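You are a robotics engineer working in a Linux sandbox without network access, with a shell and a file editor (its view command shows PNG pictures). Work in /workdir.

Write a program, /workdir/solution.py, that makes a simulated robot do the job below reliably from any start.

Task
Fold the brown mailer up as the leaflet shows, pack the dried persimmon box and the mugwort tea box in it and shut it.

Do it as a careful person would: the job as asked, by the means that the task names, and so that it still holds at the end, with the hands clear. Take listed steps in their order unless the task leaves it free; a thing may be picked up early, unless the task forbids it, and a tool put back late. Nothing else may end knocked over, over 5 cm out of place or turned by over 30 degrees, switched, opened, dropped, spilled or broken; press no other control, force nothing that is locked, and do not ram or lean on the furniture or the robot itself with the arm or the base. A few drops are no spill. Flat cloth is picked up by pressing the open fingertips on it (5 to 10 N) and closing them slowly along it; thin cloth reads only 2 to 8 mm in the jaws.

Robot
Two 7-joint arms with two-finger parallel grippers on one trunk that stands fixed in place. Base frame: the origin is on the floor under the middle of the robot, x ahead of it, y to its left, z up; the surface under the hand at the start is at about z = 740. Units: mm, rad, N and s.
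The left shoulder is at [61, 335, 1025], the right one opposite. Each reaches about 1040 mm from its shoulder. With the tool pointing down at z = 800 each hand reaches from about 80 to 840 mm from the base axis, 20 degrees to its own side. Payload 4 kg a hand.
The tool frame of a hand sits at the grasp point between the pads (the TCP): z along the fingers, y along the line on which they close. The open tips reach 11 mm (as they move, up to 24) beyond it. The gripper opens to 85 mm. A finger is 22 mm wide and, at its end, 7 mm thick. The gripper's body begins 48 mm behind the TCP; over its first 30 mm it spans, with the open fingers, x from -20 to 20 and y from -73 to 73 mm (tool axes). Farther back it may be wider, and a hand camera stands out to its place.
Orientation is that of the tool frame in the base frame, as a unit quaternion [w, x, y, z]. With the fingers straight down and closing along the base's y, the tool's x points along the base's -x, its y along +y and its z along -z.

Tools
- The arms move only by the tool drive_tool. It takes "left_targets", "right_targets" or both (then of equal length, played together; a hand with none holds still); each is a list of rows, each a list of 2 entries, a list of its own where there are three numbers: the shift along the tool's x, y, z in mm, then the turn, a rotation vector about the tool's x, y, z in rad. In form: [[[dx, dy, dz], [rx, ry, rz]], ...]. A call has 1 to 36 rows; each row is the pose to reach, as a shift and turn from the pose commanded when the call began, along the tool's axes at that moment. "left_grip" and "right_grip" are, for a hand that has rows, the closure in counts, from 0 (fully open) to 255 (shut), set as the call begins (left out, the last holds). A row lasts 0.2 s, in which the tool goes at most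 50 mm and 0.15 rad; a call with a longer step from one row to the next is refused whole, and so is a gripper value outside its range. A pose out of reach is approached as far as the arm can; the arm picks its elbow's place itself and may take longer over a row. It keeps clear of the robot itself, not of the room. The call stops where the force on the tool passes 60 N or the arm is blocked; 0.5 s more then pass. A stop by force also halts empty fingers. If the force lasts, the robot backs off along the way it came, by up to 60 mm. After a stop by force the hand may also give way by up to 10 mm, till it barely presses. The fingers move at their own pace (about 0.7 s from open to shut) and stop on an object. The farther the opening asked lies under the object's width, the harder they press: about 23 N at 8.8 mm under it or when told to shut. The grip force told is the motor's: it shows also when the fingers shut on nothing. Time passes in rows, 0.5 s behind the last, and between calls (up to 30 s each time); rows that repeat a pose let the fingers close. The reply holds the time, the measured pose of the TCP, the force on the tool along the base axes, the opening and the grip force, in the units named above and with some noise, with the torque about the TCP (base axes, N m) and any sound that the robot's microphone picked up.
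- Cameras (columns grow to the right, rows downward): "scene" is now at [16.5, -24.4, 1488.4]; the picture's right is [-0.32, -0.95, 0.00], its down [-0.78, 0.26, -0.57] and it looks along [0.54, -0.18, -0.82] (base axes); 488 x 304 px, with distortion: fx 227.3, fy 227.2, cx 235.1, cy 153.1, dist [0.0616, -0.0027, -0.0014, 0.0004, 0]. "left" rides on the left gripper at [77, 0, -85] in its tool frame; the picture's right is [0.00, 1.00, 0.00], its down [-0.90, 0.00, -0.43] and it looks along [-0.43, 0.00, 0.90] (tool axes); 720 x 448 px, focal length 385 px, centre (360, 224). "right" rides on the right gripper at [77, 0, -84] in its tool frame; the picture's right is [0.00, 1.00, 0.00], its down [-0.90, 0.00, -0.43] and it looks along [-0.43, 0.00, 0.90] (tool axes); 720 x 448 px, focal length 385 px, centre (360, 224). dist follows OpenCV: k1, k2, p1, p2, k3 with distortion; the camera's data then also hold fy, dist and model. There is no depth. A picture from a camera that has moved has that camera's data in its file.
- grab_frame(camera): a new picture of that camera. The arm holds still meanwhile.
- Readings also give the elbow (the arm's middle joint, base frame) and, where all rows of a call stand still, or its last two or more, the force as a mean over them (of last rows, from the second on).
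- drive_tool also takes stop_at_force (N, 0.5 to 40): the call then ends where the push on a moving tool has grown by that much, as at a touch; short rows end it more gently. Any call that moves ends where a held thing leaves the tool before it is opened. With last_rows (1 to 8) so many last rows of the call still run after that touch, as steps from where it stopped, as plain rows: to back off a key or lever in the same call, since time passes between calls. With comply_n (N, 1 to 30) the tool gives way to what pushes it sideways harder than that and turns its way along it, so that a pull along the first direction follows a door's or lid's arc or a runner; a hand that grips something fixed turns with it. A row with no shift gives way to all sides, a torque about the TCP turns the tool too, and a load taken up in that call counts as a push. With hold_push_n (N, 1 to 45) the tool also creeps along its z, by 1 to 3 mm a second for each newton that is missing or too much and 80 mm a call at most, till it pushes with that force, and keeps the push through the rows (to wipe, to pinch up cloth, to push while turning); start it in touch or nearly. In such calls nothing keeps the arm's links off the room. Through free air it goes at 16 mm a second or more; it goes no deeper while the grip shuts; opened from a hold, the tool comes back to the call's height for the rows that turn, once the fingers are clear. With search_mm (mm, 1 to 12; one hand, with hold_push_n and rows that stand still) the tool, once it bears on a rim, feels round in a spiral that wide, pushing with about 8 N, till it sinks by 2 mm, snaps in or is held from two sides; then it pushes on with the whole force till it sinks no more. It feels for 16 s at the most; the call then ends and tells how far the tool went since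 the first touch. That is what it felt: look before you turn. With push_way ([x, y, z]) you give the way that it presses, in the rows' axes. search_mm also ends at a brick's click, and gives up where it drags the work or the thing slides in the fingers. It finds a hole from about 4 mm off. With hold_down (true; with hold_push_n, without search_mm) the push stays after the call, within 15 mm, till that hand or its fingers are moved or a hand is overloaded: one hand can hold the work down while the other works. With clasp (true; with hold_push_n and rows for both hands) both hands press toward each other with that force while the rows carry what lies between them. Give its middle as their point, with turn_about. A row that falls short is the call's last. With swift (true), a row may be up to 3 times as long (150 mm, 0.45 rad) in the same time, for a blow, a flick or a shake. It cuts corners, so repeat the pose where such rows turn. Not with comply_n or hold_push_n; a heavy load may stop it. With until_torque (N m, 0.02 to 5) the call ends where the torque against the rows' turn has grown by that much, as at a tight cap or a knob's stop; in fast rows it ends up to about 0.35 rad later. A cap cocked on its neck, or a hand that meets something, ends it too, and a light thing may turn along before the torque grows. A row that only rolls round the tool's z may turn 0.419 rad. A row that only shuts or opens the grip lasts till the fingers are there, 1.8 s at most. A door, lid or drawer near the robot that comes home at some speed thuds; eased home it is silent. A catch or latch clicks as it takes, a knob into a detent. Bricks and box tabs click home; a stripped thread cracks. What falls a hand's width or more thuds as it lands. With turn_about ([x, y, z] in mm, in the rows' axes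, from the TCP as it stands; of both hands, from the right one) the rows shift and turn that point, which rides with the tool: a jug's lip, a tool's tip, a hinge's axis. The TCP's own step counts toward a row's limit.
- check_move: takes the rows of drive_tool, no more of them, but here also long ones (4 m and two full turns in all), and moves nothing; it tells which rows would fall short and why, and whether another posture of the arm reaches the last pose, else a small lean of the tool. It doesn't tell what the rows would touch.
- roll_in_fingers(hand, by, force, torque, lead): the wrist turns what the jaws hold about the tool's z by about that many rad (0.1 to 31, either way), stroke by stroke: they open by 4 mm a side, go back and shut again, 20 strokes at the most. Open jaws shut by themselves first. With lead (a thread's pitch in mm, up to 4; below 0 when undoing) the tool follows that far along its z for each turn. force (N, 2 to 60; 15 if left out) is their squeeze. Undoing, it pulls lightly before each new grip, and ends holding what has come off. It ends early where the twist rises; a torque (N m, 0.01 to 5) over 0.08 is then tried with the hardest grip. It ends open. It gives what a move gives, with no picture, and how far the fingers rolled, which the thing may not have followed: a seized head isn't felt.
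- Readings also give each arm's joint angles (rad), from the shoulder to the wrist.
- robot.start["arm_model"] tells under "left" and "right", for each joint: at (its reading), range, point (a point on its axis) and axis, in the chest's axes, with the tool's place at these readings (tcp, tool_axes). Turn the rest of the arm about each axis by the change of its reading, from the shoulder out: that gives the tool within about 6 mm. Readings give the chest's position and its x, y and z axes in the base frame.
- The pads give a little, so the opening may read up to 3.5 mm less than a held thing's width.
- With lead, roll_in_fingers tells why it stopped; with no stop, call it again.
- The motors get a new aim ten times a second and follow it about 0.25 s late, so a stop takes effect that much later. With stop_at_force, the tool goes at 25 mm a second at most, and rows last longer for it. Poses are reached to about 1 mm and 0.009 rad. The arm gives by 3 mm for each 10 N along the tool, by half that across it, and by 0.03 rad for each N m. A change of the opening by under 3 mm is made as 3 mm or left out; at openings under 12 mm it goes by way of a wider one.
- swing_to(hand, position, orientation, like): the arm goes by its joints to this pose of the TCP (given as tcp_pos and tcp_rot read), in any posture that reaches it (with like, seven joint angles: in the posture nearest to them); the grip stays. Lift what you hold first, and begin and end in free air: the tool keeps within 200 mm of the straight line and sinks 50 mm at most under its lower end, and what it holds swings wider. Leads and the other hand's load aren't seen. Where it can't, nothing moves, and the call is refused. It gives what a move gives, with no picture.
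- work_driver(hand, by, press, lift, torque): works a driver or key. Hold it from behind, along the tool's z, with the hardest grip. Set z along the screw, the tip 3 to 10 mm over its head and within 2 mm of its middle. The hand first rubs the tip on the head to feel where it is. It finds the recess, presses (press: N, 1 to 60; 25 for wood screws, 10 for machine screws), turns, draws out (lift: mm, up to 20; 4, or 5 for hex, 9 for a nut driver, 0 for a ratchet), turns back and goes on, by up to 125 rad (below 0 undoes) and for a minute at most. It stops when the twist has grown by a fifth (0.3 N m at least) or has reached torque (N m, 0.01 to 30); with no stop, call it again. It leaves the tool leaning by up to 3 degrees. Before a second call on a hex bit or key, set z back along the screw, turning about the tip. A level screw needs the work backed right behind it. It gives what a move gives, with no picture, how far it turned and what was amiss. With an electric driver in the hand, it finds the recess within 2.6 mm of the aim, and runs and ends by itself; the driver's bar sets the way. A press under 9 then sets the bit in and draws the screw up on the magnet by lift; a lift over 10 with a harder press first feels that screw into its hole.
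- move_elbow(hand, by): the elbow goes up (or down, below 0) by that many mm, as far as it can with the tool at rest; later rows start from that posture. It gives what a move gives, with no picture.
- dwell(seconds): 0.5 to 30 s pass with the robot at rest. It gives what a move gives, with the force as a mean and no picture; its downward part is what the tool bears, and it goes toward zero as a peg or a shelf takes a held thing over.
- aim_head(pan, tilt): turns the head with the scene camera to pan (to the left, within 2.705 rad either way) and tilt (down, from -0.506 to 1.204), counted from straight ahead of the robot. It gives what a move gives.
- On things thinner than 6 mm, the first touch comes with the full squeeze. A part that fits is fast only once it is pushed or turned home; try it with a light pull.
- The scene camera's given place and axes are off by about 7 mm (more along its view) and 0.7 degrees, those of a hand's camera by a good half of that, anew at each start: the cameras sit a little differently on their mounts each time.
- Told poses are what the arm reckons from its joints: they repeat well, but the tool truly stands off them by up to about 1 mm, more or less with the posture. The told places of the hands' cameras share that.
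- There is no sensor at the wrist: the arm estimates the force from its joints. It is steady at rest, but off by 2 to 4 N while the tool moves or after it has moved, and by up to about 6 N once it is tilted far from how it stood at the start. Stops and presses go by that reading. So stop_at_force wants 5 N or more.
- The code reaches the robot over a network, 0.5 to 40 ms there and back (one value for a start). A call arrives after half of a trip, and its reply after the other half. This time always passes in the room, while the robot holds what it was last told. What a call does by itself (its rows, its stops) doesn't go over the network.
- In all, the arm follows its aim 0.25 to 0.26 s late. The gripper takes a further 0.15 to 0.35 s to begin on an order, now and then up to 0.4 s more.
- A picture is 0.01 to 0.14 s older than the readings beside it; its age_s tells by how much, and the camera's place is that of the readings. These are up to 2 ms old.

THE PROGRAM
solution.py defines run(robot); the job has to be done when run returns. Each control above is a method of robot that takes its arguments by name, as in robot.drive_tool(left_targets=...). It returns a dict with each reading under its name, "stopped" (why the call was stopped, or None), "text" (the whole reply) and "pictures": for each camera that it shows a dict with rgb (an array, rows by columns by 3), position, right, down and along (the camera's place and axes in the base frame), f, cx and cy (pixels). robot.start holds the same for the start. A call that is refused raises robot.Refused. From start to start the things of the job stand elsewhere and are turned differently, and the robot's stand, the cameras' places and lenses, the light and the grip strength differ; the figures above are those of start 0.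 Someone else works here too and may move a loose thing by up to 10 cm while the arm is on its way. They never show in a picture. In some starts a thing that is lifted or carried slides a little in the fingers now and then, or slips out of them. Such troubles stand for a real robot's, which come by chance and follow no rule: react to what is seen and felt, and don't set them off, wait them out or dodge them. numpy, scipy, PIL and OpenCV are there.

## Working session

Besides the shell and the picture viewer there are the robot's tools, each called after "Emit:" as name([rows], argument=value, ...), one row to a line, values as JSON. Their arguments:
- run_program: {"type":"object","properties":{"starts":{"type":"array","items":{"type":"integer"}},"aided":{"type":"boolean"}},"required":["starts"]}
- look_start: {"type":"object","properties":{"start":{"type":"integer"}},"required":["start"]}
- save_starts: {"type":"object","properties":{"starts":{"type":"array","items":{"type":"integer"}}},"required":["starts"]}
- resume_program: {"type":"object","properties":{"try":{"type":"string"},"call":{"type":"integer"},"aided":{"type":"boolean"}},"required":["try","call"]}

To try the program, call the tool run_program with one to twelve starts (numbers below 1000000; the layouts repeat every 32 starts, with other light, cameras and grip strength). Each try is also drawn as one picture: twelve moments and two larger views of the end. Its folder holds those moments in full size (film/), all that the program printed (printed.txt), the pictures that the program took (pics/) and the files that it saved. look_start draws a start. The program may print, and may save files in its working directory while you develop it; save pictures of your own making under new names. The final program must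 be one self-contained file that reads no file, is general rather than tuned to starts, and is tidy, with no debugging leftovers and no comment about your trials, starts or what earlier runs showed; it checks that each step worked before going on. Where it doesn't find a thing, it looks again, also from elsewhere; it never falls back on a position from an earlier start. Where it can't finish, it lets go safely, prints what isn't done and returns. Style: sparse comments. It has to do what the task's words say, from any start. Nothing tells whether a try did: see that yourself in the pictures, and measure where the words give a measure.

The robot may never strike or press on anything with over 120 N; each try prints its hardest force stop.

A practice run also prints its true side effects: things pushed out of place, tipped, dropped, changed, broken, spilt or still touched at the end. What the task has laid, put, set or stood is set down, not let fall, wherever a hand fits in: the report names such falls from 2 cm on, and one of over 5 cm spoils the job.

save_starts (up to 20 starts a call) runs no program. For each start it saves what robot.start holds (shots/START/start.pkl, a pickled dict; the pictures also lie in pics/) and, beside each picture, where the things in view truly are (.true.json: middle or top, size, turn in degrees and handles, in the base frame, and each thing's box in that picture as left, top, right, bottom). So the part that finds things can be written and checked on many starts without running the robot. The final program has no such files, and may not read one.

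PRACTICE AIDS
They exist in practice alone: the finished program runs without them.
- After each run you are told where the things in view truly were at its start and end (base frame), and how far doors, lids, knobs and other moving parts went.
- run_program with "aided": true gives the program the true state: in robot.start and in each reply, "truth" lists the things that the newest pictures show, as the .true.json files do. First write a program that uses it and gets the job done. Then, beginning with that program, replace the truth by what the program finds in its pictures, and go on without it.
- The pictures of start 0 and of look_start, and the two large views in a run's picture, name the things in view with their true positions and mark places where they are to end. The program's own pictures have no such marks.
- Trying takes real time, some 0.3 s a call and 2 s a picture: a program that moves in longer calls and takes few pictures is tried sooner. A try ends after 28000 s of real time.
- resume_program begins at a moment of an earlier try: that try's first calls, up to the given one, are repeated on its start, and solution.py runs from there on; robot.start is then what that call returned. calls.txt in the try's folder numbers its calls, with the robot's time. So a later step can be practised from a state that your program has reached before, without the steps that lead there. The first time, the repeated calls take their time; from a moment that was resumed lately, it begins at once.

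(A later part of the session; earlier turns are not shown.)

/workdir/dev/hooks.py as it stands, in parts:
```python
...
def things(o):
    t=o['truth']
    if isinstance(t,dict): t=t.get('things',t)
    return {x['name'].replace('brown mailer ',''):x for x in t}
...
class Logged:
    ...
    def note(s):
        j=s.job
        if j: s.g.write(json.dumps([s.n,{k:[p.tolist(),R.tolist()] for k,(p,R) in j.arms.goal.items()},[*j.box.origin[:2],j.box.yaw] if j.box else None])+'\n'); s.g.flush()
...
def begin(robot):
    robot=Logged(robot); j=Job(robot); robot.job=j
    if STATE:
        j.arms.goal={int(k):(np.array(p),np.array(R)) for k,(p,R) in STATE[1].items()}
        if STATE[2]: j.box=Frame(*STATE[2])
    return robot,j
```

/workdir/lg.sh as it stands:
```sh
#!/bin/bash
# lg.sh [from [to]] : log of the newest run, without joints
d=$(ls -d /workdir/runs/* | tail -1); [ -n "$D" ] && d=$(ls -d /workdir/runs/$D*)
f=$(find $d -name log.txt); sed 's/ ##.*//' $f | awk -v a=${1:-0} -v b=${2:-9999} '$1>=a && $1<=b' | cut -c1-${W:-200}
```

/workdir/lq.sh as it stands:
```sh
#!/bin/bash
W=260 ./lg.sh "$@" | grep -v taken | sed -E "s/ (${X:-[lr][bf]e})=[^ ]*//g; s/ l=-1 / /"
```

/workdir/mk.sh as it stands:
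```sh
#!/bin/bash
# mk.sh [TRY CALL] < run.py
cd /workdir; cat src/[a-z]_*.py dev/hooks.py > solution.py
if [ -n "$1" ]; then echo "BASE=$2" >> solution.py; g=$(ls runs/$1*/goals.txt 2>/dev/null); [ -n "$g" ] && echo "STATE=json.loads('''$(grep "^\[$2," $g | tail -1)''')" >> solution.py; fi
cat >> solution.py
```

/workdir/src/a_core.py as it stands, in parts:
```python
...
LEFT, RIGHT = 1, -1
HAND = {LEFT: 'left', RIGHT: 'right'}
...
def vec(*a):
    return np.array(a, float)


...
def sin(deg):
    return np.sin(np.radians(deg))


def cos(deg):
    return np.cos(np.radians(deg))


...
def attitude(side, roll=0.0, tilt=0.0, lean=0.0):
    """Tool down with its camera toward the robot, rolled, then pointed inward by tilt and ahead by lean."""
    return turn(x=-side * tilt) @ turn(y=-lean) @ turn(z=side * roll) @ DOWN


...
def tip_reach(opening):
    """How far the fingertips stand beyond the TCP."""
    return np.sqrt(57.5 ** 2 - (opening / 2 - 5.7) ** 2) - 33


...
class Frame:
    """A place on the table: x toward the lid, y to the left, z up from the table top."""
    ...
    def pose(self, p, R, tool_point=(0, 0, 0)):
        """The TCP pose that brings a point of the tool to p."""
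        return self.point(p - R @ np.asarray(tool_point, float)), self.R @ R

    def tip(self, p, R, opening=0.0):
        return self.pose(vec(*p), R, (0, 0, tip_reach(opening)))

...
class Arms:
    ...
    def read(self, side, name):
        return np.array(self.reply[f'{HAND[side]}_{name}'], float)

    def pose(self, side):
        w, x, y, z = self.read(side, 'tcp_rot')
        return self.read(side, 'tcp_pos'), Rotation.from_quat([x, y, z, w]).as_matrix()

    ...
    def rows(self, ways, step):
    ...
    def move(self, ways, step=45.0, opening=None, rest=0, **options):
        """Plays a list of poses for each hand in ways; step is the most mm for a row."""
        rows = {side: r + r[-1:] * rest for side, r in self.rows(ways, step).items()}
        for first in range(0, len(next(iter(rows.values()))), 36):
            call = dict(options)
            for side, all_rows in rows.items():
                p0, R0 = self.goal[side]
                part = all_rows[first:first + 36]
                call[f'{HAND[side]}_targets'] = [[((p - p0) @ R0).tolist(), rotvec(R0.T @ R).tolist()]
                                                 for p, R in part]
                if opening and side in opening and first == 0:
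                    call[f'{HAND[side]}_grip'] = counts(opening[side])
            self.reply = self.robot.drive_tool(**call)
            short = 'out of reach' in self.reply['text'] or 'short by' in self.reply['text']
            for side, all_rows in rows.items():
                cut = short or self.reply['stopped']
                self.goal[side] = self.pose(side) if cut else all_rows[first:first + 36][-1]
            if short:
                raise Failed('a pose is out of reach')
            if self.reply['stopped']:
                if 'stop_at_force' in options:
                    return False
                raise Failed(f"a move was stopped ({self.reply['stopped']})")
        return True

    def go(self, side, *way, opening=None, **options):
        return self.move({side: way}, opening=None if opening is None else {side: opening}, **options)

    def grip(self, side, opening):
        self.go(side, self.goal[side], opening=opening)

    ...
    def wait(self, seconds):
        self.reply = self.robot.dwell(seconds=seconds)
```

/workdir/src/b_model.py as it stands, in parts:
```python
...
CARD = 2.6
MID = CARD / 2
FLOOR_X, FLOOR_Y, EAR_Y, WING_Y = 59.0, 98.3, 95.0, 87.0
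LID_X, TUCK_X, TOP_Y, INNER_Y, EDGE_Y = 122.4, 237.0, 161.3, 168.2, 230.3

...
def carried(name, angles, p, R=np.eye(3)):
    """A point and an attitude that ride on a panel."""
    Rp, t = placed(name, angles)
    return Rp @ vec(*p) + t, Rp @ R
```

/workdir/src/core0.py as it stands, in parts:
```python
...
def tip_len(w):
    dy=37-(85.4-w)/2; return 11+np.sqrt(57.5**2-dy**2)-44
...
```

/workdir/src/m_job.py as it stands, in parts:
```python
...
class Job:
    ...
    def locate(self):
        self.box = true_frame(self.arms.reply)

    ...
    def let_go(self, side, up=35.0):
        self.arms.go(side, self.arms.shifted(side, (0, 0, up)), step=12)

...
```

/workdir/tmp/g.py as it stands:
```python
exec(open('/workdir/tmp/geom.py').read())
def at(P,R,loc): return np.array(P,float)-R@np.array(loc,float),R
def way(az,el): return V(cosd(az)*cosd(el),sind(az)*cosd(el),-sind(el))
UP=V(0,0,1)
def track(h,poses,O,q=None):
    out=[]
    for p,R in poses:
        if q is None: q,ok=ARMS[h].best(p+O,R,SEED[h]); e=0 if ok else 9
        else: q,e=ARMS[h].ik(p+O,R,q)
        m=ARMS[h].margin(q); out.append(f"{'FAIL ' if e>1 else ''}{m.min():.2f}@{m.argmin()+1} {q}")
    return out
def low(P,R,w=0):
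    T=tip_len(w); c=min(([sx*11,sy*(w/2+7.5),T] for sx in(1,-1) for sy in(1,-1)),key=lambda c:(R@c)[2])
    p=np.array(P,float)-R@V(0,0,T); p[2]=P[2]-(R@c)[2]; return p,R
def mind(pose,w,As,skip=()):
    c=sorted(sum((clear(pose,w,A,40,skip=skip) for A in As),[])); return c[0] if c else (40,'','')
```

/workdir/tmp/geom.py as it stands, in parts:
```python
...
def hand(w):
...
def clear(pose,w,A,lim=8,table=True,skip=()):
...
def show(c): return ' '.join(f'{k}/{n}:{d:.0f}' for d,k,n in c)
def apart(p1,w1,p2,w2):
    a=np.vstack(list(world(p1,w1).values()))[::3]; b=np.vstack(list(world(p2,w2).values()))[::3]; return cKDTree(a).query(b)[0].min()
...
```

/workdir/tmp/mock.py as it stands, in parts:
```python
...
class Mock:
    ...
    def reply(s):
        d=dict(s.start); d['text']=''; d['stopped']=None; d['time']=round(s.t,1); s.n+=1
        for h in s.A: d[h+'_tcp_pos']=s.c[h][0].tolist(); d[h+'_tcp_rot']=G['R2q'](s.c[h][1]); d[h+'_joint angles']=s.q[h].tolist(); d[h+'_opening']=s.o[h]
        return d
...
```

```bash
cd /workdir && cat tmp/mock.py && cat src/kin0.py | head -70 && cat > tmp/t1.py <<'E'
exec(open('/workdir/tmp/g.py').read())
for w in (50,55,61,66):
    H=hand(w); P=np.vstack([v for k,v in H.items() if k[:3] in('pad','bac','lin','pal')]); T=tip_len(w)
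    print(w,round(T,1),[(d,round(np.abs(P[np.abs(T-P[:,2]-d)<2][:,1]).max())) for d in (20,30,36,40,44,48,52,56,60,70,80,90,100)])
E
python3 tmp/t1.py
```

```text
import sys,os,pickle,numpy as np,json
np.set_printoptions(precision=2,suppress=True,linewidth=150)
G={}; exec(open('/workdir/src/core0.py').read(),G); exec(open('/workdir/src/kin0.py').read(),G)
class Mock:
    class Refused(Exception): pass
    def __init__(s,n):
        s.start=pickle.load(open(f'/workdir/shots/{n}/start.pkl','rb')); th={}
        s.A={h:G['Arm'](G['ARM_MODEL'][h]) for h in('left','right')}
        s.q={h:np.array(s.start[h+'_joint angles']) for h in s.A}; s.n=0; s.t=0
        s.c={h:(np.array(s.start[h+'_tcp_pos']),G['q2R'](s.start['%s_tcp_rot'%h])) for h in s.A}; s.o={h:85. for h in s.A}; s.hook=None
    def reply(s):
        d=dict(s.start); d['text']=''; d['stopped']=None; d['time']=round(s.t,1); s.n+=1
        for h in s.A: d[h+'_tcp_pos']=s.c[h][0].tolist(); d[h+'_tcp_rot']=G['R2q'](s.c[h][1]); d[h+'_joint angles']=s.q[h].tolist(); d[h+'_opening']=s.o[h]
        return d
    def where(s):
        fr=sys._getframe(2)
        while fr.f_code.co_name in('move','go','grip','wait','call','press','let_go'): fr=fr.f_back
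        return f'{fr.f_code.co_name}:{fr.f_lineno}'
    def drive_tool(s,**k):
        n=max(len(k.get(h+'_targets',[])) for h in s.A); s.t+=0.5+0.2*n; base=dict(s.c); worst={h:(9,0) for h in s.A}
        for h in s.A:
            if h+'_grip' in k: s.o[h]=85*(1-k[h+'_grip']/255)
        for i in range(n):
            for h in s.A:
                if h+'_targets' not in k: continue
                d,w=k[h+'_targets'][i]; p0,R0=base[h]; new=(p0+R0@d,R0@G['rv'](w))
                assert np.linalg.norm(new[0]-s.c[h][0])<50 and np.linalg.norm(G['lg'](new[1].T@s.c[h][1]))<0.15,s.where()
                s.c[h]=new; s.q[h],e=s.A[h].ik(*s.c[h],s.q[h],24,0.15); m=s.A[h].margin(s.q[h])
                worst[h]=min(worst[h],(m.min() if e<1 else -1,int(m.argmin())+1))
            if s.hook: s.hook(s,s.where())
        for h in s.A:
            if worst[h][0]<0.12: print('!!!',s.n+1,s.where(),h,'margin %.2f joint %d'%worst[h],s.c[h][0],s.q[h])
        return s.reply()
    def dwell(s,seconds): s.t+=seconds; return s.reply()
    def __getattr__(s,n): return lambda **k:s.reply()
def load():
    ns={'__name__':'sol'}; exec(compile(open('/workdir/solution.py').read(),'solution.py','exec'),ns); return ns
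if __name__=='__main__':
    os.chdir('/tmp'); ns=load(); m=Mock(int(sys.argv[1])); x,y=map(float,sys.argv[2:4]); ns['true_frame']=lambda o:ns['Frame'](x,y,0)
    ns['run'](m); print('calls',m.n,'time',round(m.t))
ARM_MODEL={'left': {'at': [0.2248, 0.6154, -0.47962, 1.15262, 0.2721, 1.43449, 2.47627], 'range': [[-3.05433, 3.05433], [-2.19911, 2.19911], [-3.05433, 3.05433], [0.03491, 2.53073], [-3.05433, 3.05433], [-2.04204, 2.04204], [-3.05433, 3.05433]], 'point': [[60.0, 330.0, -128.4], [61.2, 335.2, 0.0], [181.0, 314.4, 171.8], [295.8, 282.3, 345.3], [454.8, 150.0, 318.5], [537.3, 85.2, 304.1], [537.1, 85.1, 136.6]], 'axis': [[0.0, 0.0, -1.0], [0.2229, 0.9748, 0.0], [0.5628, -0.1287, 0.8165], [0.5651, 0.7809, -0.2664], [0.7799, -0.6109, -0.1364], [0.6166, 0.7872, -0.0001], [-0.0006, 0.0003, -1.0]], 'slides': [False, False, False, False, False, False, False], 'tcp': [537.0, 85.1, -5.4], 'tool_axes': [[-1.0, -0.0009, 0.0006], [-0.0009, 1.0, 0.0003], [-0.0006, 0.0003, -1.0]]}, 'right': {'at': [-0.62169, 0.58695, -1.33849, 1.47585, 0.57002, 1.5221, 2.43805], 'range': [[-3.05433, 3.05433], [-2.19911, 2.19911], [-3.05433, 3.05433], [0.03491, 2.53073], [-3.05433, 3.05433], [-2.04204, 2.04204], [-3.05433, 3.05433]], 'point': [[60.0, -330.0, -128.4], [56.9, -334.4, 0.0], [147.9, -407.4, 175.2], [239.3, -471.1, 353.8], [394.7, -332.3, 347.2], [475.4, -263.8, 342.1], [475.3, -263.6, 174.6]], 'axis': [[0.0, 0.0, 1.0], [0.5825, 0.8129, 0.0], [-0.4502, 0.3226, -0.8326], [-0.5245, 0.6591, 0.539], [-0.762, -0.6458, 0.0481], [-0.6465, 0.7629, 0.0001], [-0.0005, -0.0005, 1.0]], 'slides': [False, False, False, False, False, False, False], 'tcp': [475.4, -263.5, 32.6], 'tool_axes': [[-1.0, 0.0005, -0.0005], [0.0005, 1.0, 0.0005], [0.0005, 0.0005, -1.0]]}}
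class Arm:
    def __init__(s,m,chest=(0,0,1024.7)):
        s.q0=np.array(m['at']); s.lim=np.array(m['range']); s.pt=np.array(m['point'])+chest
        s.ax=np.array([unit(a) for a in m['axis']]); s.tcp=np.array(m['tcp'])+chest
        s.R0=Rot.from_matrix(np.array(m['tool_axes']).T).as_matrix()
        s.K=np.array([[[0,-a[2],a[1]],[a[2],0,-a[0]],[-a[1],a[0],0]] for a in s.ax]); s.K2=s.K@s.K
    def fk(s,q):
        R=np.eye(3); t=np.zeros(3); P=np.zeros((7,3)); A=np.zeros((7,3))
        d=q-s.q0; M=np.eye(3)+np.sin(d)[:,None,None]*s.K+(1-np.cos(d))[:,None,None]*s.K2
        for i in range(7):
            P[i]=R@s.pt[i]+t; A[i]=R@s.ax[i]; R=R@M[i]; t=P[i]-R@s.pt[i]
        return R@s.tcp+t,R@s.R0,P,A
    def ik(s,p,R,q,iters=60,ease=0.0):
        q=np.array(q,float); mid=s.lim.mean(1); half=(s.lim[:,1]-s.lim[:,0])/2
        for k in range(iters):
            pp,RR,P,A=s.fk(q); e=np.r_[(p-pp)/300,lg(R@RR.T)]
            if np.linalg.norm(e)<1e-4 and (not ease or k>iters-20): break
            J=np.vstack([np.cross(A,pp-P).T/300,A.T]); Ji=J.T@np.linalg.inv(J@J.T+1e-4*np.eye(6))
            dq=Ji@e
            if ease and k<iters-20: dq-=ease*(np.eye(7)-Ji@J)@(((q-mid)/half)**5)
            q=np.clip(q+dq*min(1,0.4/np.abs(dq).max()),s.lim[:,0],s.lim[:,1])
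        return q,np.linalg.norm(e)*300
    def margin(s,q): return np.minimum(q-s.lim[:,0],s.lim[:,1]-q)
    def best(s,p,R,seed):
        out=[]
        for j7 in(-2,0,2):
            q=np.array(seed,float); q[6]=j7
            q,e=s.ik(p,R,q,60,0.3); out.append((e>1,-min(s.margin(q).min(),0.5)+0.05*np.abs(q-seed)[:6].sum(),q))
        out.sort(key=lambda o:o[:2]); return out[0][2],not out[0][0]
SEED={'left':V(-0.28,0.6,-0.5,1.4,0.2,1.3,0),'right':V(-0.16,0.6,-0.5,1.4,0.2,1.3,0)}
50 21.2 [(20, 38), (30, 38), (36, 38), (40, 42), (44, 52), (48, 55), (52, 57), (56, 58), (60, 59), (70, 60), (80, 63), (90, 66), (100, 68)]
55 20.2 [(20, 41), (30, 41), (36, 41), (40, 44), (44, 55), (48, 58), (52, 58), (56, 60), (60, 61), (70, 62), (80, 64), (90, 66), (100, 68)]
61 18.9 [(20, 44), (30, 44), (36, 44), (40, 47), (44, 58), (48, 61), (52, 62), (56, 62), (60, 63), (70, 64), (80, 66), (90, 67), (100, 68)]
66 17.6 [(20, 46), (30, 46), (36, 46), (40, 50), (44, 60), (48, 64), (52, 64), (56, 64), (60, 65), (70, 66), (80, 67), (90, 67), (100, 68)]
```

```bash
cd /workdir && cat > tmp/t1.py <<'E'
exec(open('/workdir/tmp/g.py').read())
N={}; exec(open('/workdir/src/a_core.py').read(),N); att=N['attitude']; Fr=N['Frame']; B=Fr(0,0,0,0)
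A=dict(fw=90,bw=90,lfe=90,lbe=90,rfe=90,rbe=90,low=90,row=90,lwt=93,rwt=93,liw=86,riw=86)
for tilt in (30,35,40):
    hold=B.pose(V(-25,-97,65.6),att(-1,270,tilt),(11,0,24.2))
    print(tilt,'hold',show(clear(hold,0,A,15)), '|',show(clear(hold,0,dict(A,rlw=92),15)))
    for roll in (90,270):
        print(roll,[round(apart(hold,0,B.tip((0,0,z),att(1,roll),55),55)) for z in (14,32,60,90)])
for x,y in ((730,395),(641,195),(730,195),(641,395),(730,475),(676,261),(800,480),(600,560),(513,0)):
    for yaw in (-40,0,40):
        print(x,y,yaw,[track('left',[Fr(x,y,yaw).tip((0,0,10),att(1,r),55)],V(0,0,0))[0][:12] for r in (90,270)])
E
python3 tmp/t1.py
```

```text
30 hold pad+/rwt:0 pad-/rwt:0 pad+/row:1 pad-/row:1 pad+/riw:4 pad-/riw:4 pad+/rfe:5 pad-/rfe:6 back+/rwt:9 back-/rwt:9 back+/row:10 back-/row:10 back+/riw:12 back-/riw:12 back+/rfe:13 | pad+/rwt:0 pad-/rwt:0 pad+/row:1 pad-/row:1 pad+/riw:4 pad-/riw:4 pad+/rfe:5 pad-/rfe:6 back+/rwt:9 back-/rwt:9 back+/row:10 back-/row:10 back+/riw:12 back-/riw:12 link-/rlw:12 back-/rlw:12 back+/rfe:13
90 [9, 13, 4, 4]
270 [38, 37, 35, 35]
35 hold pad+/rwt:0 pad-/rwt:0 pad+/row:1 pad-/row:1 pad+/riw:4 pad-/riw:4 pad+/rfe:5 pad-/rfe:6 back+/rwt:9 back-/rwt:9 back+/row:10 back-/row:10 back+/riw:12 back-/riw:12 back+/rfe:13 | pad+/rwt:0 pad-/rwt:0 pad+/row:1 pad-/row:1 pad+/riw:4 pad-/riw:4 pad+/rfe:5 pad-/rfe:6 back+/rwt:9 back-/rwt:9 back+/row:10 back-/row:10 back+/riw:12 back-/riw:12 back+/rfe:13
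90 [13, 20, 10, 13]
270 [40, 48, 46, 46]
40 hold pad+/rwt:0 pad-/rwt:0 pad+/row:1 pad-/row:1 pad+/riw:4 pad-/riw:4 pad+/rfe:5 pad-/rfe:6 back-/rwt:8 back+/rwt:8 back+/row:10 back-/row:10 back-/riw:12 back+/riw:12 back+/rfe:13 | pad+/rwt:0 pad-/rwt:0 pad+/row:1 pad-/row:1 pad+/riw:4 pad-/riw:4 pad+/rfe:5 pad-/rfe:6 back-/rwt:8 back+/rwt:8 back+/row:10 back-/row:10 back-/riw:12 back+/riw:12 back+/rfe:13
90 [17, 26, 17, 24]
270 [41, 52, 56, 57]
730 395 -40 ['0.77@4 [-0.2', '0.77@4 [-0.2']
730 395 0 ['0.78@4 [-0.1', '0.78@4 [-0.1']
730 395 40 ['0.78@4 [-0.2', '0.79@4 [-0.0']
641 195 -40 ['1.04@6 [-0.0', '1.05@6 [ 0.0']
641 195 0 ['1.09@6 [ 0.1', '1.11@6 [ 0.1']
641 195 40 ['1.05@6 [ 0.0', '0.90@7 [ 0.4']
730 195 -40 ['0.70@4 [ 0.0', '0.70@4 [ 0.0']
730 195 0 ['0.70@4 [ 0.0', '0.71@4 [ 0.1']
730 195 40 ['0.70@4 [ 0.0', '0.72@4 [ 0.3']
641 395 -40 ['1.02@6 [-0.4', '1.07@6 [-0.3']
641 395 0 ['1.12@6 [-0.2', '1.13@6 [-0.2']
641 395 40 ['1.08@6 [-0.3', '1.07@7 [ 0.0']
730 475 -40 ['0.68@4 [-0.4', '0.68@4 [-0.3']
730 475 0 ['0.69@4 [-0.3', '0.69@4 [-0.3']
730 475 40 ['0.68@4 [-0.3', '0.70@4 [-0.1']
676 261 -40 ['0.96@6 [-0.1', '0.99@6 [-0.0']
676 261 0 ['1.03@6 [-0. ', '1.04@6 [ 0.0']
676 261 40 ['0.99@6 [-0.0', '0.92@7 [ 0.3']
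800 480 -40 ['FAIL 0.00@4 ', 'FAIL 0.00@4 ']
800 480 0 ['FAIL 0.00@4 ', 'FAIL 0.00@4 ']
800 480 40 ['FAIL 0.00@4 ', 'FAIL 0.00@4 ']
600 560 -40 ['0.91@7 [-0.7', '1.13@6 [-0.4']
600 560 0 ['1.09@6 [-0.6', '1.11@6 [-0.5']
600 560 40 ['1.07@6 [-0.6', '1.13@6 [-0.3']
513 0 -40 ['1.13@4 [ 0.4', '1.13@4 [ 0.4']
513 0 0 ['1.10@6 [ 0.3', '1.03@7 [ 0.7']
513 0 40 ['1.13@4 [ 0.3', '0.43@7 [ 0.1']
```

```bash
cd /workdir && cat >> src/m_job.py <<'E'

    def steady(self, side):
        """Holds the box by pressing on a side wall, with the hand leaning out of the way."""
        R = attitude(side, 270, 35)

        def at(z):
            return self.box.pose(vec(-25, side * 97, z), R, (11, 0, tip_reach(0)))

        self.arms.go(side, at(95), at(73), opening=0)
        self.arms.go(side, at(RIM - 11), step=7)

    def pack(self, side, item, size, level):
        arms, box = self.arms, self.box
        width, height = size[1:]
        R, z = attitude(side, 270), height - 9
        arms.go(side, item.tip((0, 0, 110), R, width), item.tip((0, 0, 40), R, width), opening=76)
        arms.go(side, item.tip((0, 0, z), R, width), step=10)
        arms.grip(side, 0)
        arms.go(side, item.tip((0, 0, 95), R, width), step=25)
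        arms.go(side, box.tip((0, 0, 95), R, width), box.tip((0, 0, level + z + 14), R, width), step=30)
        arms.go(side, box.tip((0, 0, level + z - 3), R, width), step=4, stop_at_force=8)
        arms.grip(side, width + 5)
        arms.go(side, box.tip((0, 0, 100), R, width), step=20)

    def fold_tuck(self, side):
        arms, box = self.arms, self.box

        def pinch(fold, y=57.0):
            angles = {'back': 90, 'tuck': fold}
            return box.tip(*carried('tuck', angles, (270, side * y, MID), attitude(side, 0, 90)), CARD)

        arms.go(side, box.tip((0, side * 150, 190), attitude(side, 270, 40)), pinch(0, 125), opening=44)
        arms.go(side, pinch(0), step=20)
        arms.grip(side, 0)
        arms.go(side, *(pinch(a) for a in range(8, 137, 8)))
        arms.wait(6)
        arms.go(side, *(pinch(a) for a in range(128, 79, -8)))
        arms.grip(side, 30)
        arms.go(side, pinch(80, 165), step=25)

    def fold_wing(self, side):
        """Sweeps the wing round with one finger, then pinches it against the lid."""
        arms, box, R = self.arms, self.box, attitude(side, 270, 82)

        def tips(x, y, opening):
            return box.tip((x, side * y, 133), R, opening)

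        def sweep(a):
            r, corner = (46, 7) if a <= 90 else (39, 0)
            return tips(FLOOR_X - r * sin(a) + MID * cos(a) + corner + 25, WING_Y + r * cos(a) + MID * sin(a), 50)

        arms.go(side, tips(110, 170, 50), opening=50)
        arms.go(side, tips(110, 133, 50), step=20)
        arms.go(side, *(sweep(a) for a in range(0, 141, 10)))
        arms.go(side, tips(FLOOR_X - 3, 50, 12), opening=12, rest=2)
        arms.wait(3)
        arms.go(side, tips(FLOOR_X - 8, 55, 50), opening=50, rest=2)
        arms.go(side, tips(FLOOR_X - 12, 90, 50), tips(FLOOR_X - 12, 135, 50), step=15)
E
sed -i 's/^LID_X, TUCK_X, TOP_Y/RIM = 65.6\nLID_X, TUCK_X, TOP_Y/' src/b_model.py
cat >> dev/hooks.py <<'E'
def true_item(o,name):
    t=things(o)[name]; return Frame(*t['centre'][:2],(t['yaw']+180)%180-90)
E
cat > run2.py <<'E'
def run(robot):
    robot,j=begin(robot); j.box=Frame(513,-27,3); arms=j.arms
    try:
        j.steady(RIGHT); j.locate()
        j.pack(LEFT,Frame(643,215,-9),(120,55,20),CARD)
        j.steady(LEFT); j.let_go(RIGHT); j.locate()
        j.pack(RIGHT,Frame(680,-475,0),(100,50,18),CARD+20)
        j.fold_tuck(RIGHT); j.fold_wing(RIGHT); robot.grab_frame(camera='scene')
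        j.steady(RIGHT); j.let_go(LEFT); j.locate(); j.fold_wing(LEFT); robot.grab_frame(camera='scene')
    except Failed as e: print(e)
    robot.note()
E
./mk.sh 034 154 < run2.py; python3 tmp/mock.py 4 513 -27
```

```text
calls 48 time 94
```

```bash
cd /workdir && cat > run2.py <<'E'
def run(robot):
    robot,j=begin(robot); j.box=box=Frame(513,-27,3); arms=j.arms
    try:
        arms.go(RIGHT,box.tip((-25,-190,110),attitude(RIGHT,60,10)),box.tip((-25,-170,110),attitude(RIGHT,270,35)))
        j.steady(RIGHT); j.locate()
        arms.go(LEFT,box.tip((-25,190,110),attitude(LEFT,60,0)),box.tip((-25,220,110),attitude(LEFT,240,0)))
        j.pack(LEFT,Frame(643,215,-9),(120,55,20),CARD)
        j.steady(LEFT); j.let_go(RIGHT); j.locate()
        arms.go(RIGHT,box.tip((-25,-220,110),attitude(RIGHT,270,0)))
        j.pack(RIGHT,Frame(680,-475,0),(100,50,18),CARD+20)
        j.fold_tuck(RIGHT); j.fold_wing(RIGHT); robot.grab_frame(camera='scene')
        j.steady(RIGHT); j.let_go(LEFT); j.locate(); j.fold_wing(LEFT); robot.grab_frame(camera='scene')
    except Failed as e: print(e)
    robot.note()
E
./mk.sh 034 154 < run2.py; python3 tmp/mock.py 4 513 -27
```

```text
calls 51 time 97
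```

Emit:
resume_program(try="034_start4", call=154, aided=true)

```text
start 4: the program ran to its end; ended at 368 s after 25 calls; force stops 0; side effects: none; picture: runs/035_start4/film.png
truly, at the start (base frame, mm): brown mailer middle [569.0, -169.0, 741.0], turned -45.0 degrees; dried persimmon box middle [643.0, 215.0, 750.0], turned -99.0 degrees; brown mailer inside top [572.0, -166.0, 743.0], turned -45.0 degrees; mugwort tea box middle [680.0, -475.0, 749.0], turned -90.0 degrees; brown mailer left inner wall middle [428.0, -28.0, 741.0], turned to 0.0 degrees (shut 90.0, open 0.0); brown mailer left wall top middle [452.0, -52.0, 741.0], turned to 0.0 degrees (shut 90.0, open 0.0); brown mailer left outer wall middle [477.0, -77.0, 741.0], turned to -0.0 degrees (shut 90.0, open 0.0); brown mailer left back ear middle [546.0, -20.0, 741.0], turned to 0.0 degrees (shut 90.0, open 0.0); brown mailer left front ear middle [420.0, -146.0, 741.0], turned to -0.0 degrees (shut 90.0, open 0.0); brown mailer front wall middle [505.0, -233.0, 741.0], turned to 0.0 degrees (shut 90.0, open 0.0); brown mailer right front ear middle [592.0, -317.0, 741.0], turned to -0.0 degrees (shut 90.0, open 0.0); brown mailer left lid wing middle [618.0, 37.0, 741.0], turned to 0.0 degrees (shut 90.0, open 0.0); brown mailer right outer wall middle [661.0, -260.0, 741.0], turned to -0.0 degrees (shut 90.0, open 0.0); brown mailer back wall middle [633.0, -104.0, 741.0], turned to -0.0 degrees (shut 90.0, open 0.0); brown mailer right wall top middle [686.0, -285.0, 741.0], turned to 0.0 degrees (shut 90.0, open 0.0); brown mailer right inner wall middle [710.0, -309.0, 741.0], turned to 0.0 degrees (shut 90.0, open 0.0)
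truly, at the end (base frame, mm): brown mailer middle [496.0, -202.0, 741.0], turned -48.0 degrees; dried persimmon box middle [513.0, -26.0, 750.0], turned -87.0 degrees; brown mailer inside top [499.0, -199.0, 743.0], turned -48.0 degrees; mugwort tea box middle [490.0, -206.0, 752.0], turned -48.0 degrees; brown mailer right lid wing middle [614.0, -244.0, 863.0], turned to 2.6 degrees (shut 90.0, open 0.0); brown mailer right wall top middle [560.0, -273.0, 804.0], turned to 93.1 degrees (shut 90.0, open 0.0); brown mailer left lid wing middle [467.0, -80.0, 863.0], turned to -0.8 degrees (shut 90.0, open 0.0); brown mailer tuck flap middle [542.0, -161.0, 947.0], turned to 0.8 degrees (shut 90.0, open 0.0); brown mailer right outer wall middle [562.0, -275.0, 773.0], turned to 89.6 degrees (shut 90.0, open 0.0); brown mailer right inner wall middle [557.0, -270.0, 773.0], turned to 86.2 degrees (shut 90.0, open 0.0); brown mailer left back ear middle [456.0, -110.0, 772.0], turned to 89.5 degrees (shut 90.0, open 0.0); brown mailer right back ear middle [584.0, -251.0, 772.0], turned to 89.5 degrees (shut 90.0, open 0.0); brown mailer lid middle [540.0, -162.0, 862.0], turned to -1.4 degrees (shut 90.0, open 0.0); brown mailer left wall top middle [432.0, -132.0, 804.0], turned to 92.7 degrees (shut 90.0, open 0.0); brown mailer left outer wall middle [430.0, -129.0, 773.0], turned to 89.6 degrees (shut 90.0, open 0.0); brown mailer left inner wall middle [434.0, -134.0, 773.0], turned to 86.6 degrees (shut 90.0, open 0.0)
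truly, parts that move: brown mailer left inner wall turns from 90 (shut) to 0 (open) degrees: 0 at the start, 0 to 86.6 on the way, 86.6 at the end; brown mailer left wall top turns from 90 (shut) to 0 (open) degrees: 0 at the start, 0 to 94.2 on the way, 92.7 at the end; brown mailer left outer wall turns from 90 (shut) to 0 (open) degrees: -0 at the start, -0 to 90.4 on the way, 89.6 at the end; brown mailer left back ear turns from 90 (shut) to 0 (open) degrees: 0 at the start, 0 to 89.5 on the way, 89.5 at the end; brown mailer left front ear turns from 90 (shut) to 0 (open) degrees: -0 at the start, -0 to 90.1 on the way, 89.5 at the end; brown mailer front wall turns from 90 (shut) to 0 (open) degrees: 0 at the start, 0 to 90.6 on the way, 89.8 at the end; brown mailer right front ear turns from 90 (shut) to 0 (open) degrees: -0 at the start, -0 to 90.1 on the way, 89.5 at the end; brown mailer left lid wing turns from 90 (shut) to 0 (open) degrees: 0 at the start, -0.8 to 0.1 on the way, -0.8 at the end
a pose is out of reach
```

```bash
cd /workdir && X='[lr][bf]e|[lr]iw|[lr]ow|[lr]wt' ./lq.sh; tail -5 runs/035_start4/calls.txt | cut -c1-300
```

```text
155 run:537 t321.6 R[-25.9 -171.1 110.0] F[-1 -3 2] o0/15 fw=90 rlw=2 M[513, -27, 741] 3 0 
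156 steady:426 t322.7 R[-25.9 -88.3 78.6] F[-3 -3 2] o0/15 rlw=2 M[513, -27, 741] 3 0 
157 steady:427 t323.8 R[-25.9 -86.9 71.9] F[-7 -4 22] o0/11 rlw=2 M[513, -27, 741] 3 0 
158 run:539 t330.6 L[-24.9 220.9 110.6] F[1 -2 0] o0/15 bw=89 fw=90 rlw=2 M[514, -27, 741] 3 0 
159 pack:433 t332.5 L[143.0 235.4 45.7] F[0 -2 0] o76/0 bw=89 fw=90 rlw=2 M[514, -27, 741] 3 0 
160 pack:434 t333.6 L[143.6 235.5 17.2] F[1 -3 2] o76/0 bw=89 fw=90 rlw=2 M[514, -27, 741] 3 0 
161 pack:435 t335.4 L[142.8 235.5 11.9] F[2 -3 4] o55/20 bw=89 fw=90 rlw=2 M[514, -27, 741] 3 0 
162 pack:436 t336.9 L[143.1 235.6 95.8] F[0 0 0] o55/21 bw=89 fw=90 rlw=2 M[514, -27, 741] 3 0 
163 pack:437 t340.0 L[-0.4 0.9 28.7] F[1 -1 -1] o55/20 bw=91 fw=90 tf=1 M[491, -207, 753] 42 11 
164 pack:438 t341.6 L[0.1 0.7 11.9] F[0 -2 -1] o55/21 bw=91 fw=90 tf=1 M[491, -207, 753] 42 11 
165 pack:439 t342.7 L[0.1 0.8 13.1] F[0 -2 0] o60/0 bw=91 fw=90 tf=1 M[491, -207, 753] 42 11 
166 pack:440 t344.2 L[-0.2 0.9 103.1] F[1 -1 -1] o60/0 bw=91 fw=90 tf=1 M[492, -207, 753] 42 11 
167 steady:426 t346.0 L[-25.5 88.7 80.4] F[1 0 2] o0/17 bw=90 fw=90 tf=1 M[492, -206, 752] 42 11 
168 steady:427 t347.1 L[-24.7 89.5 61.5] F[1 -4 1] o0/17 bw=90 fw=90 tf=1 M[492, -206, 752] 42 11 
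169 let_go:247 t348.3 R[-26.2 -89.1 96.3] F[-2 -2 2] o0/16 bw=90 fw=90 rlw=2 tf=1 M[492, -206, 750] 42 8 
170 run:542 t349.9 R[-23.1 -36.2 109.7] F[0 -1 1] o0/15 bw=90 fw=90 rlw=2 tf=1 M[492, -207, 741] 42 0 
171 pack:433 t353.0 R[-42.4 -325.2 46.5] F[0 -2 1] o76/0 rlw=2 M[492, -207, 741] 42 0 
172 pack:434 t354.4 R[-43.0 -325.0 15.4] F[0 -2 0] o76/0 bw=90 M[492, -207, 741] 42 0 
173 pack:435 t356.9 R[-42.7 -325.0 9.3] F[-1 -1 2] o49/21 bw=90 M[492, -207, 741] 42 0 
174 pack:436 t358.3 R[-43.5 -325.2 94.1] F[0 0 0] o49/20 bw=90 rlw=2 M[492, -207, 741] 42 0 
175 pack:437 t361.4 R[-2.0 0.1 44.6] F[-1 -2 2] o49/21 bw=90 fw=90 l=-2 M[493, -205, 743] 43 1 
176 pack:438 t362.9 R[-1.8 0.1 28.1] F[0 -3 0] o49/20 bw=90 fw=90 l=-2 M[494, -205, 743] 43 1 
177 pack:439 t364.1 R[-1.8 0.1 29.4] F[-1 -2 1] o55/0 bw=90 fw=90 l=-2 M[495, -202, 742] 42 0 
178 pack:440 t365.4 R[-1.2 0.2 101.4] F[1 -1 0] o55/0 bw=90 fw=90 rlw=3 tf=1 M[496, -202, 741] 42 0 
179 fold_tuck:449 t367.8 R[0.1 -150.5 192.4] F[-1 -4 2] o44/0 rlw=3 M[496, -202, 741] 42 0 right hand out of reach, approached as far as the arm can: row 6 (row 6: joint 6 at its end (1 is at the sho
175 361.4 s drive_tool
176 362.9 s drive_tool
177 364.1 s drive_tool
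178 365.4 s drive_tool
179 367.8 s drive_tool
```

View /workdir/runs/035_start4/film.png

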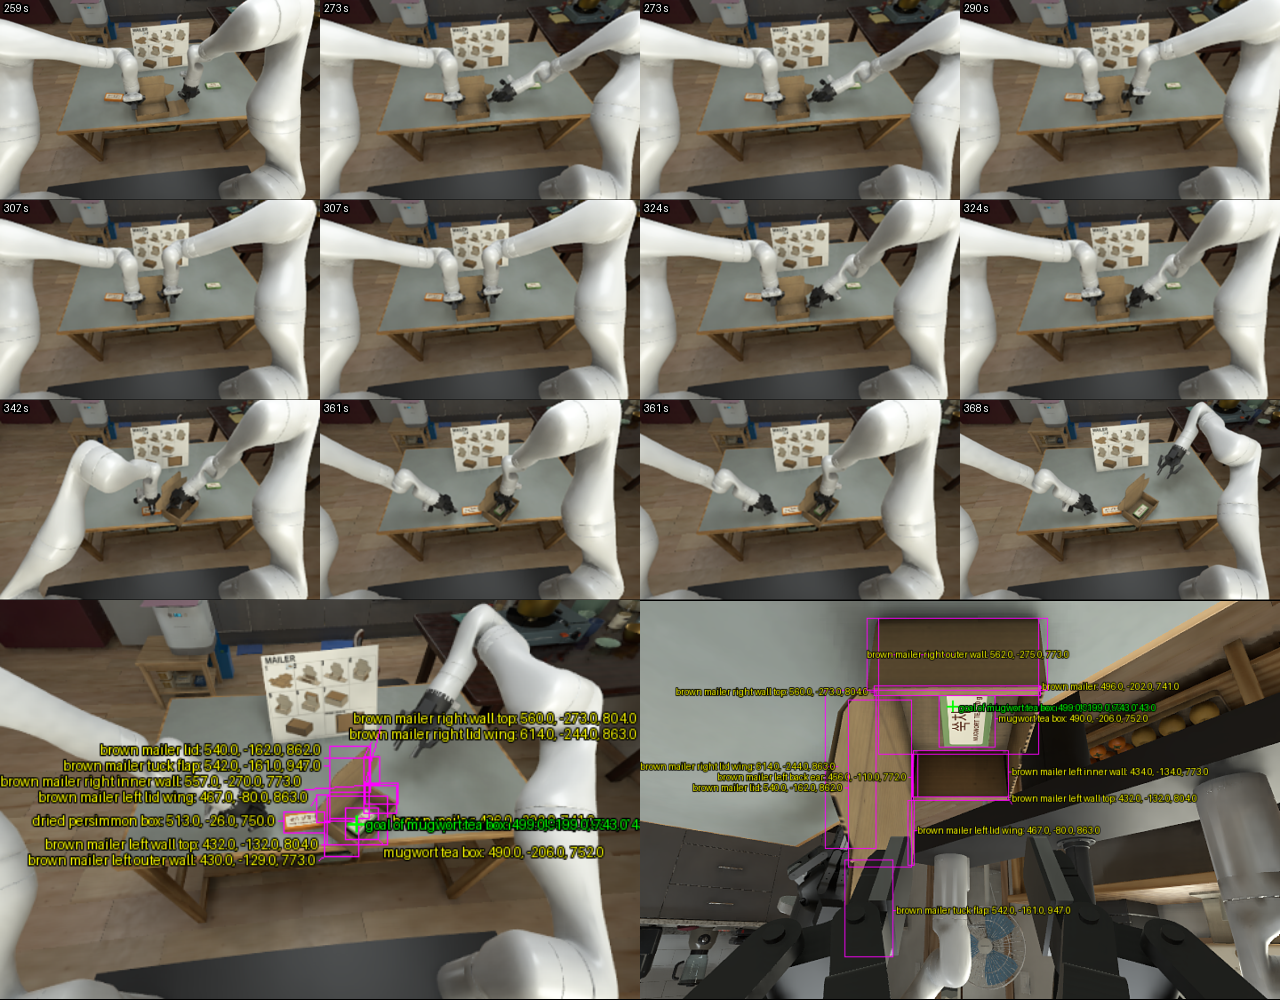

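```bash
cd /workdir && python3 - <<'E'
s=open('src/m_job.py').read()
s=s.replace("""        arms.go(side, box.tip((0, 0, 95), R, width), box.tip((0, 0, level + z + 14), R, width), step=30)
""","""        arms.go(side, *(box.tip((x, side * y, h), R, width) for x, y, h in (
            (20, 225, 95), (-15, 190, 95), (-15, 0, 95), (0, 0, 70), (0, 0, level + z + 14))), step=30)
""")
s=s.replace("""        arms.go(side, box.tip((0, 0, 100), R, width), step=20)
""","""        arms.go(side, box.tip((0, 0, 70), R, width), box.tip((-15, 0, 100), R, width), step=20)
""")
open('src/m_job.py','w').write(s)
s=open('run2.py').read()
s=s.replace("""        arms.go(RIGHT,box.tip((-25,-190,110),attitude(RIGHT,60,10)),box.tip((-25,-170,110),attitude(RIGHT,270,35)))
        j.steady(RIGHT); j.locate()
        arms.go(LEFT,box.tip((-25,190,110),attitude(LEFT,60,0)),box.tip((-25,220,110),attitude(LEFT,240,0)))
""","").replace("j.box=box=Frame(513,-27,3)","j.locate(); box=j.box")
s=s.replace("arms.go(RIGHT,box.tip((-25,-220,110)","arms.go(RIGHT,box.tip((-25,-230,110)")
open('run2.py','w').write(s)
E
grep -E '^(179|158|178)' runs/035_start4/log.txt | cut -c1-700 | sed 's/.*M\[/M[/' ; ./mk.sh 035 158 < run2.py
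```

```text
M[514, -27, 741] 3 0  ## [0.41, 0.501, 0.141, 1.801, -0.101, 0.841, -1.314][0.152, 0.702, 0.162, 1.871, -1.011, 0.902, -0.756]
M[496, -202, 741] 42 0  ## [-0.134, 0.754, -0.468, 1.934, -0.695, 0.442, -1.192][0.525, 0.555, 0.37, 1.789, -0.262, 0.843, -0.867]
M[496, -202, 741] 42 0 right hand out of reach, approached as far as the arm can: row 6 (row 6: joint 6 at its end (1 is at the shoulder); short by 7.0 mm and 0.105 rad) ## [-0.134, 0.754, -0.468, 1.934, -0.695, 0.442, -1.192][-0.307, 1.171, -0.414, 0.482, -0.147, 2.053, -0.845]
```

Emit:
resume_program(try="035_start4", call=158, aided=true)

```text
start 4: the program ran to its end; ended at 361 s after 16 calls; force stops 0; side effects: parcel left roll is still touched; picture: runs/036_start4/film.png
truly, at the start (base frame, mm): brown mailer middle [569.0, -169.0, 741.0], turned -45.0 degrees; dried persimmon box middle [643.0, 215.0, 750.0], turned -99.0 degrees; brown mailer inside top [572.0, -166.0, 743.0], turned -45.0 degrees; mugwort tea box middle [680.0, -475.0, 749.0], turned -90.0 degrees; brown mailer left inner wall middle [428.0, -28.0, 741.0], turned to 0.0 degrees (shut 90.0, open 0.0); brown mailer left wall top middle [452.0, -52.0, 741.0], turned to 0.0 degrees (shut 90.0, open 0.0); brown mailer left outer wall middle [477.0, -77.0, 741.0], turned to -0.0 degrees (shut 90.0, open 0.0); brown mailer left back ear middle [546.0, -20.0, 741.0], turned to 0.0 degrees (shut 90.0, open 0.0); brown mailer left front ear middle [420.0, -146.0, 741.0], turned to -0.0 degrees (shut 90.0, open 0.0); brown mailer front wall middle [505.0, -233.0, 741.0], turned to 0.0 degrees (shut 90.0, open 0.0); brown mailer right front ear middle [592.0, -317.0, 741.0], turned to -0.0 degrees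 (shut 90.0, open 0.0); brown mailer left lid wing middle [618.0, 37.0, 741.0], turned to 0.0 degrees (shut 90.0, open 0.0); brown mailer right outer wall middle [661.0, -260.0, 741.0], turned to -0.0 degrees (shut 90.0, open 0.0); brown mailer back wall middle [633.0, -104.0, 741.0], turned to -0.0 degrees (shut 90.0, open 0.0); brown mailer right wall top middle [686.0, -285.0, 741.0], turned to 0.0 degrees (shut 90.0, open 0.0); brown mailer right inner wall middle [710.0, -309.0, 741.0], turned to 0.0 degrees (shut 90.0, open 0.0)
truly, at the end (base frame, mm): brown mailer middle [517.0, -25.0, 741.0], turned -87.0 degrees; dried persimmon box middle [517.0, -26.0, 753.0], turned -87.0 degrees; brown mailer inside top [521.0, -25.0, 743.0], turned -87.0 degrees; mugwort tea box middle [699.0, -475.0, 749.0], turned -90.0 degrees; brown mailer left wall top middle [513.0, 69.0, 804.0], turned to 92.6 degrees (shut 90.0, open 0.0); brown mailer left front ear middle [480.0, 68.0, 772.0], turned to 89.6 degrees (shut 90.0, open 0.0); brown mailer left outer wall middle [513.0, 73.0, 773.0], turned to 90.0 degrees (shut 90.0, open 0.0); brown mailer left inner wall middle [513.0, 66.0, 773.0], turned to 86.8 degrees (shut 90.0, open 0.0); brown mailer left lid wing middle [574.0, 88.0, 863.0], turned to 0.1 degrees (shut 90.0, open 0.0); brown mailer front wall middle [458.0, -28.0, 773.0], turned to 89.3 degrees (shut 90.0, open 0.0); brown mailer lid middle [579.0, -22.0, 862.0], turned to -1.4 degrees (shut 90.0, open 0.0); brown mailer back wall middle [577.0, -23.0, 773.0], turned to 89.3 degrees (shut 90.0, open 0.0); brown mailer tuck flap middle [583.0, -22.0, 947.0], turned to 0.1 degrees (shut 90.0, open 0.0); brown mailer right wall top middle [522.0, -121.0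, 804.0], turned to 93.0 degrees (shut 90.0, open 0.0); brown mailer right inner wall middle [522.0, -117.0, 773.0], turned to 86.3 degrees (shut 90.0, open 0.0); brown mailer right back ear middle [555.0, -119.0, 772.0], turned to 89.5 degrees (shut 90.0, open 0.0)
truly, parts that move: brown mailer left inner wall turns from 90 (shut) to 0 (open) degrees: 0 at the start, 0 to 86.8 on the way, 86.8 at the end; brown mailer left wall top turns from 90 (shut) to 0 (open) degrees: 0 at the start, 0 to 93.1 on the way, 92.6 at the end; brown mailer left outer wall turns from 90 (shut) to 0 (open) degrees: -0 at the start, -0 to 90.4 on the way, 90 at the end; brown mailer left back ear turns from 90 (shut) to 0 (open) degrees: 0 at the start, 0 to 90 on the way, 89.6 at the end; brown mailer left front ear turns from 90 (shut) to 0 (open) degrees: -0 at the start, -0 to 90 on the way, 89.6 at the end; brown mailer front wall turns from 90 (shut) to 0 (open) degrees: 0 at the start, 0 to 89.8 on the way, 89.3 at the end; brown mailer right front ear turns from 90 (shut) to 0 (open) degrees: -0 at the start, -0 to 89.8 on the way, 89.5 at the end; brown mailer left lid wing turns from 90 (shut) to 0 (open) degrees: 0 at the start, 0 to 0.1 on the way, 0.1 at the end
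a move was stopped (stopped in row 3 (right hand): the held thing left the tool; the commanded pose is now the measured one)
```

```bash
cd /workdir && X='[lr][bf]e|[lr]iw|[lr]ow|[lr]wt' ./lq.sh
```

```text
159 pack:433 t332.5 L[142.9 235.0 45.8] F[0 -2 0] o76/0 bw=89 fw=90 rlw=2 M[514, -27, 741] 3 0 
160 pack:434 t333.6 L[142.8 235.3 16.7] F[1 -3 2] o76/0 bw=89 fw=90 rlw=2 M[514, -27, 741] 3 0 
161 pack:435 t335.2 L[143.3 235.1 12.0] F[1 -2 3] o55/21 bw=89 fw=90 rlw=2 M[514, -27, 741] 3 0 
162 pack:436 t336.6 L[142.9 235.6 95.5] F[1 0 -2] o55/20 bw=89 fw=90 rlw=2 M[514, -27, 741] 3 0 
163 pack:437 t340.5 L[-0.6 0.8 28.6] F[-1 0 0] o55/21 bw=88 fw=90 l=-5 rlw=2 M[514, -27, 742] 3 0 
164 pack:439 t342.3 L[0.1 1.4 15.6] F[0 -1 -1] o55/21 bw=87 fw=89 M[514, -27, 742] 3 0 stopped in row 5 (left hand): the force on the tool changed by as much as was asked; the commanded pose
165 pack:440 t343.4 L[0.3 1.0 17.5] F[0 -1 -1] o60/0 bw=86 fw=87 rlw=2 M[513, -26, 742] 3 1 
166 pack:441 t345.0 L[-15.1 -0.2 102.4] F[1 -1 -1] o60/0 bw=89 fw=89 l=-2 rlw=2 M[517, -25, 741] 3 0 
167 steady:426 t346.8 L[-25.7 87.9 80.8] F[2 -2 0] o0/14 rlw=2 M[517, -25, 741] 3 0 
168 steady:427 t347.9 L[-25.3 86.9 71.6] F[-2 -1 19] o0/11 rlw=2 M[517, -25, 741] 3 0 
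169 let_go:247 t349.0 R[-25.8 -87.7 107.0] F[-2 -2 2] o0/15 rlw=2 M[517, -25, 741] 3 0 
170 run:540 t350.6 R[-26.4 -232.8 119.2] F[0 0 0] o0/16 bw=89 fw=89 rlw=2 M[517, -25, 741] 3 0 
171 pack:433 t353.0 R[141.1 -456.6 54.0] F[0 -2 0] o76/0 bw=89 fw=89 M[517, -25, 741] 3 0 
172 pack:434 t354.4 R[140.9 -456.0 22.1] F[0 -1 0] o76/0 bw=89 fw=89 M[517, -25, 741] 3 0 
173 pack:435 t359.9 R[142.3 -457.4 18.0] F[-1 -1 7] o0/11 bw=89 fw=89 M[517, -25, 741] 3 0 
174 pack:436 t361.4 R[141.7 -457.2 61.8] F[0 0 1] o0/17 bw=89 fw=89 M[517, -25, 741] 3 0 stopped in row 3 (right hand): the held thing left the tool; the commanded pose is now the measured one
```

```bash
cd /workdir && python3 - <<'E'
s=open('src/a_core.py').read()
s=s.replace("""            for side, all_rows in rows.items():
                cut = short or self.reply['stopped']
                self.goal[side] = self.pose(side) if cut else all_rows[first:first + 36][-1]
""","""            for side, all_rows in rows.items():
                self.goal[side] = self.pose(side) if short else all_rows[first:first + 36][-1]
            if self.reply['stopped']:
                self.goal = {side: self.pose(side) for side in HAND}
""")
open('src/a_core.py','w').write(s)
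s=open('src/m_job.py').read()
s=s.replace("""        arms.go(side, box.tip((0, 0, level + z - 3), R, width), step=4, stop_at_force=8)
        arms.grip(side, width + 5)""","""        arms.go(side, box.tip((0, 0, level + z - 1.5), R, width), step=4)
        arms.grip(side, width + 4)""")
open('src/m_job.py','w').write(s)
E
./mk.sh 036 158 < run2.py; grep -c STATE= solution.py;  ./mk.sh 035 158 < run2.py
```

```text
2
```

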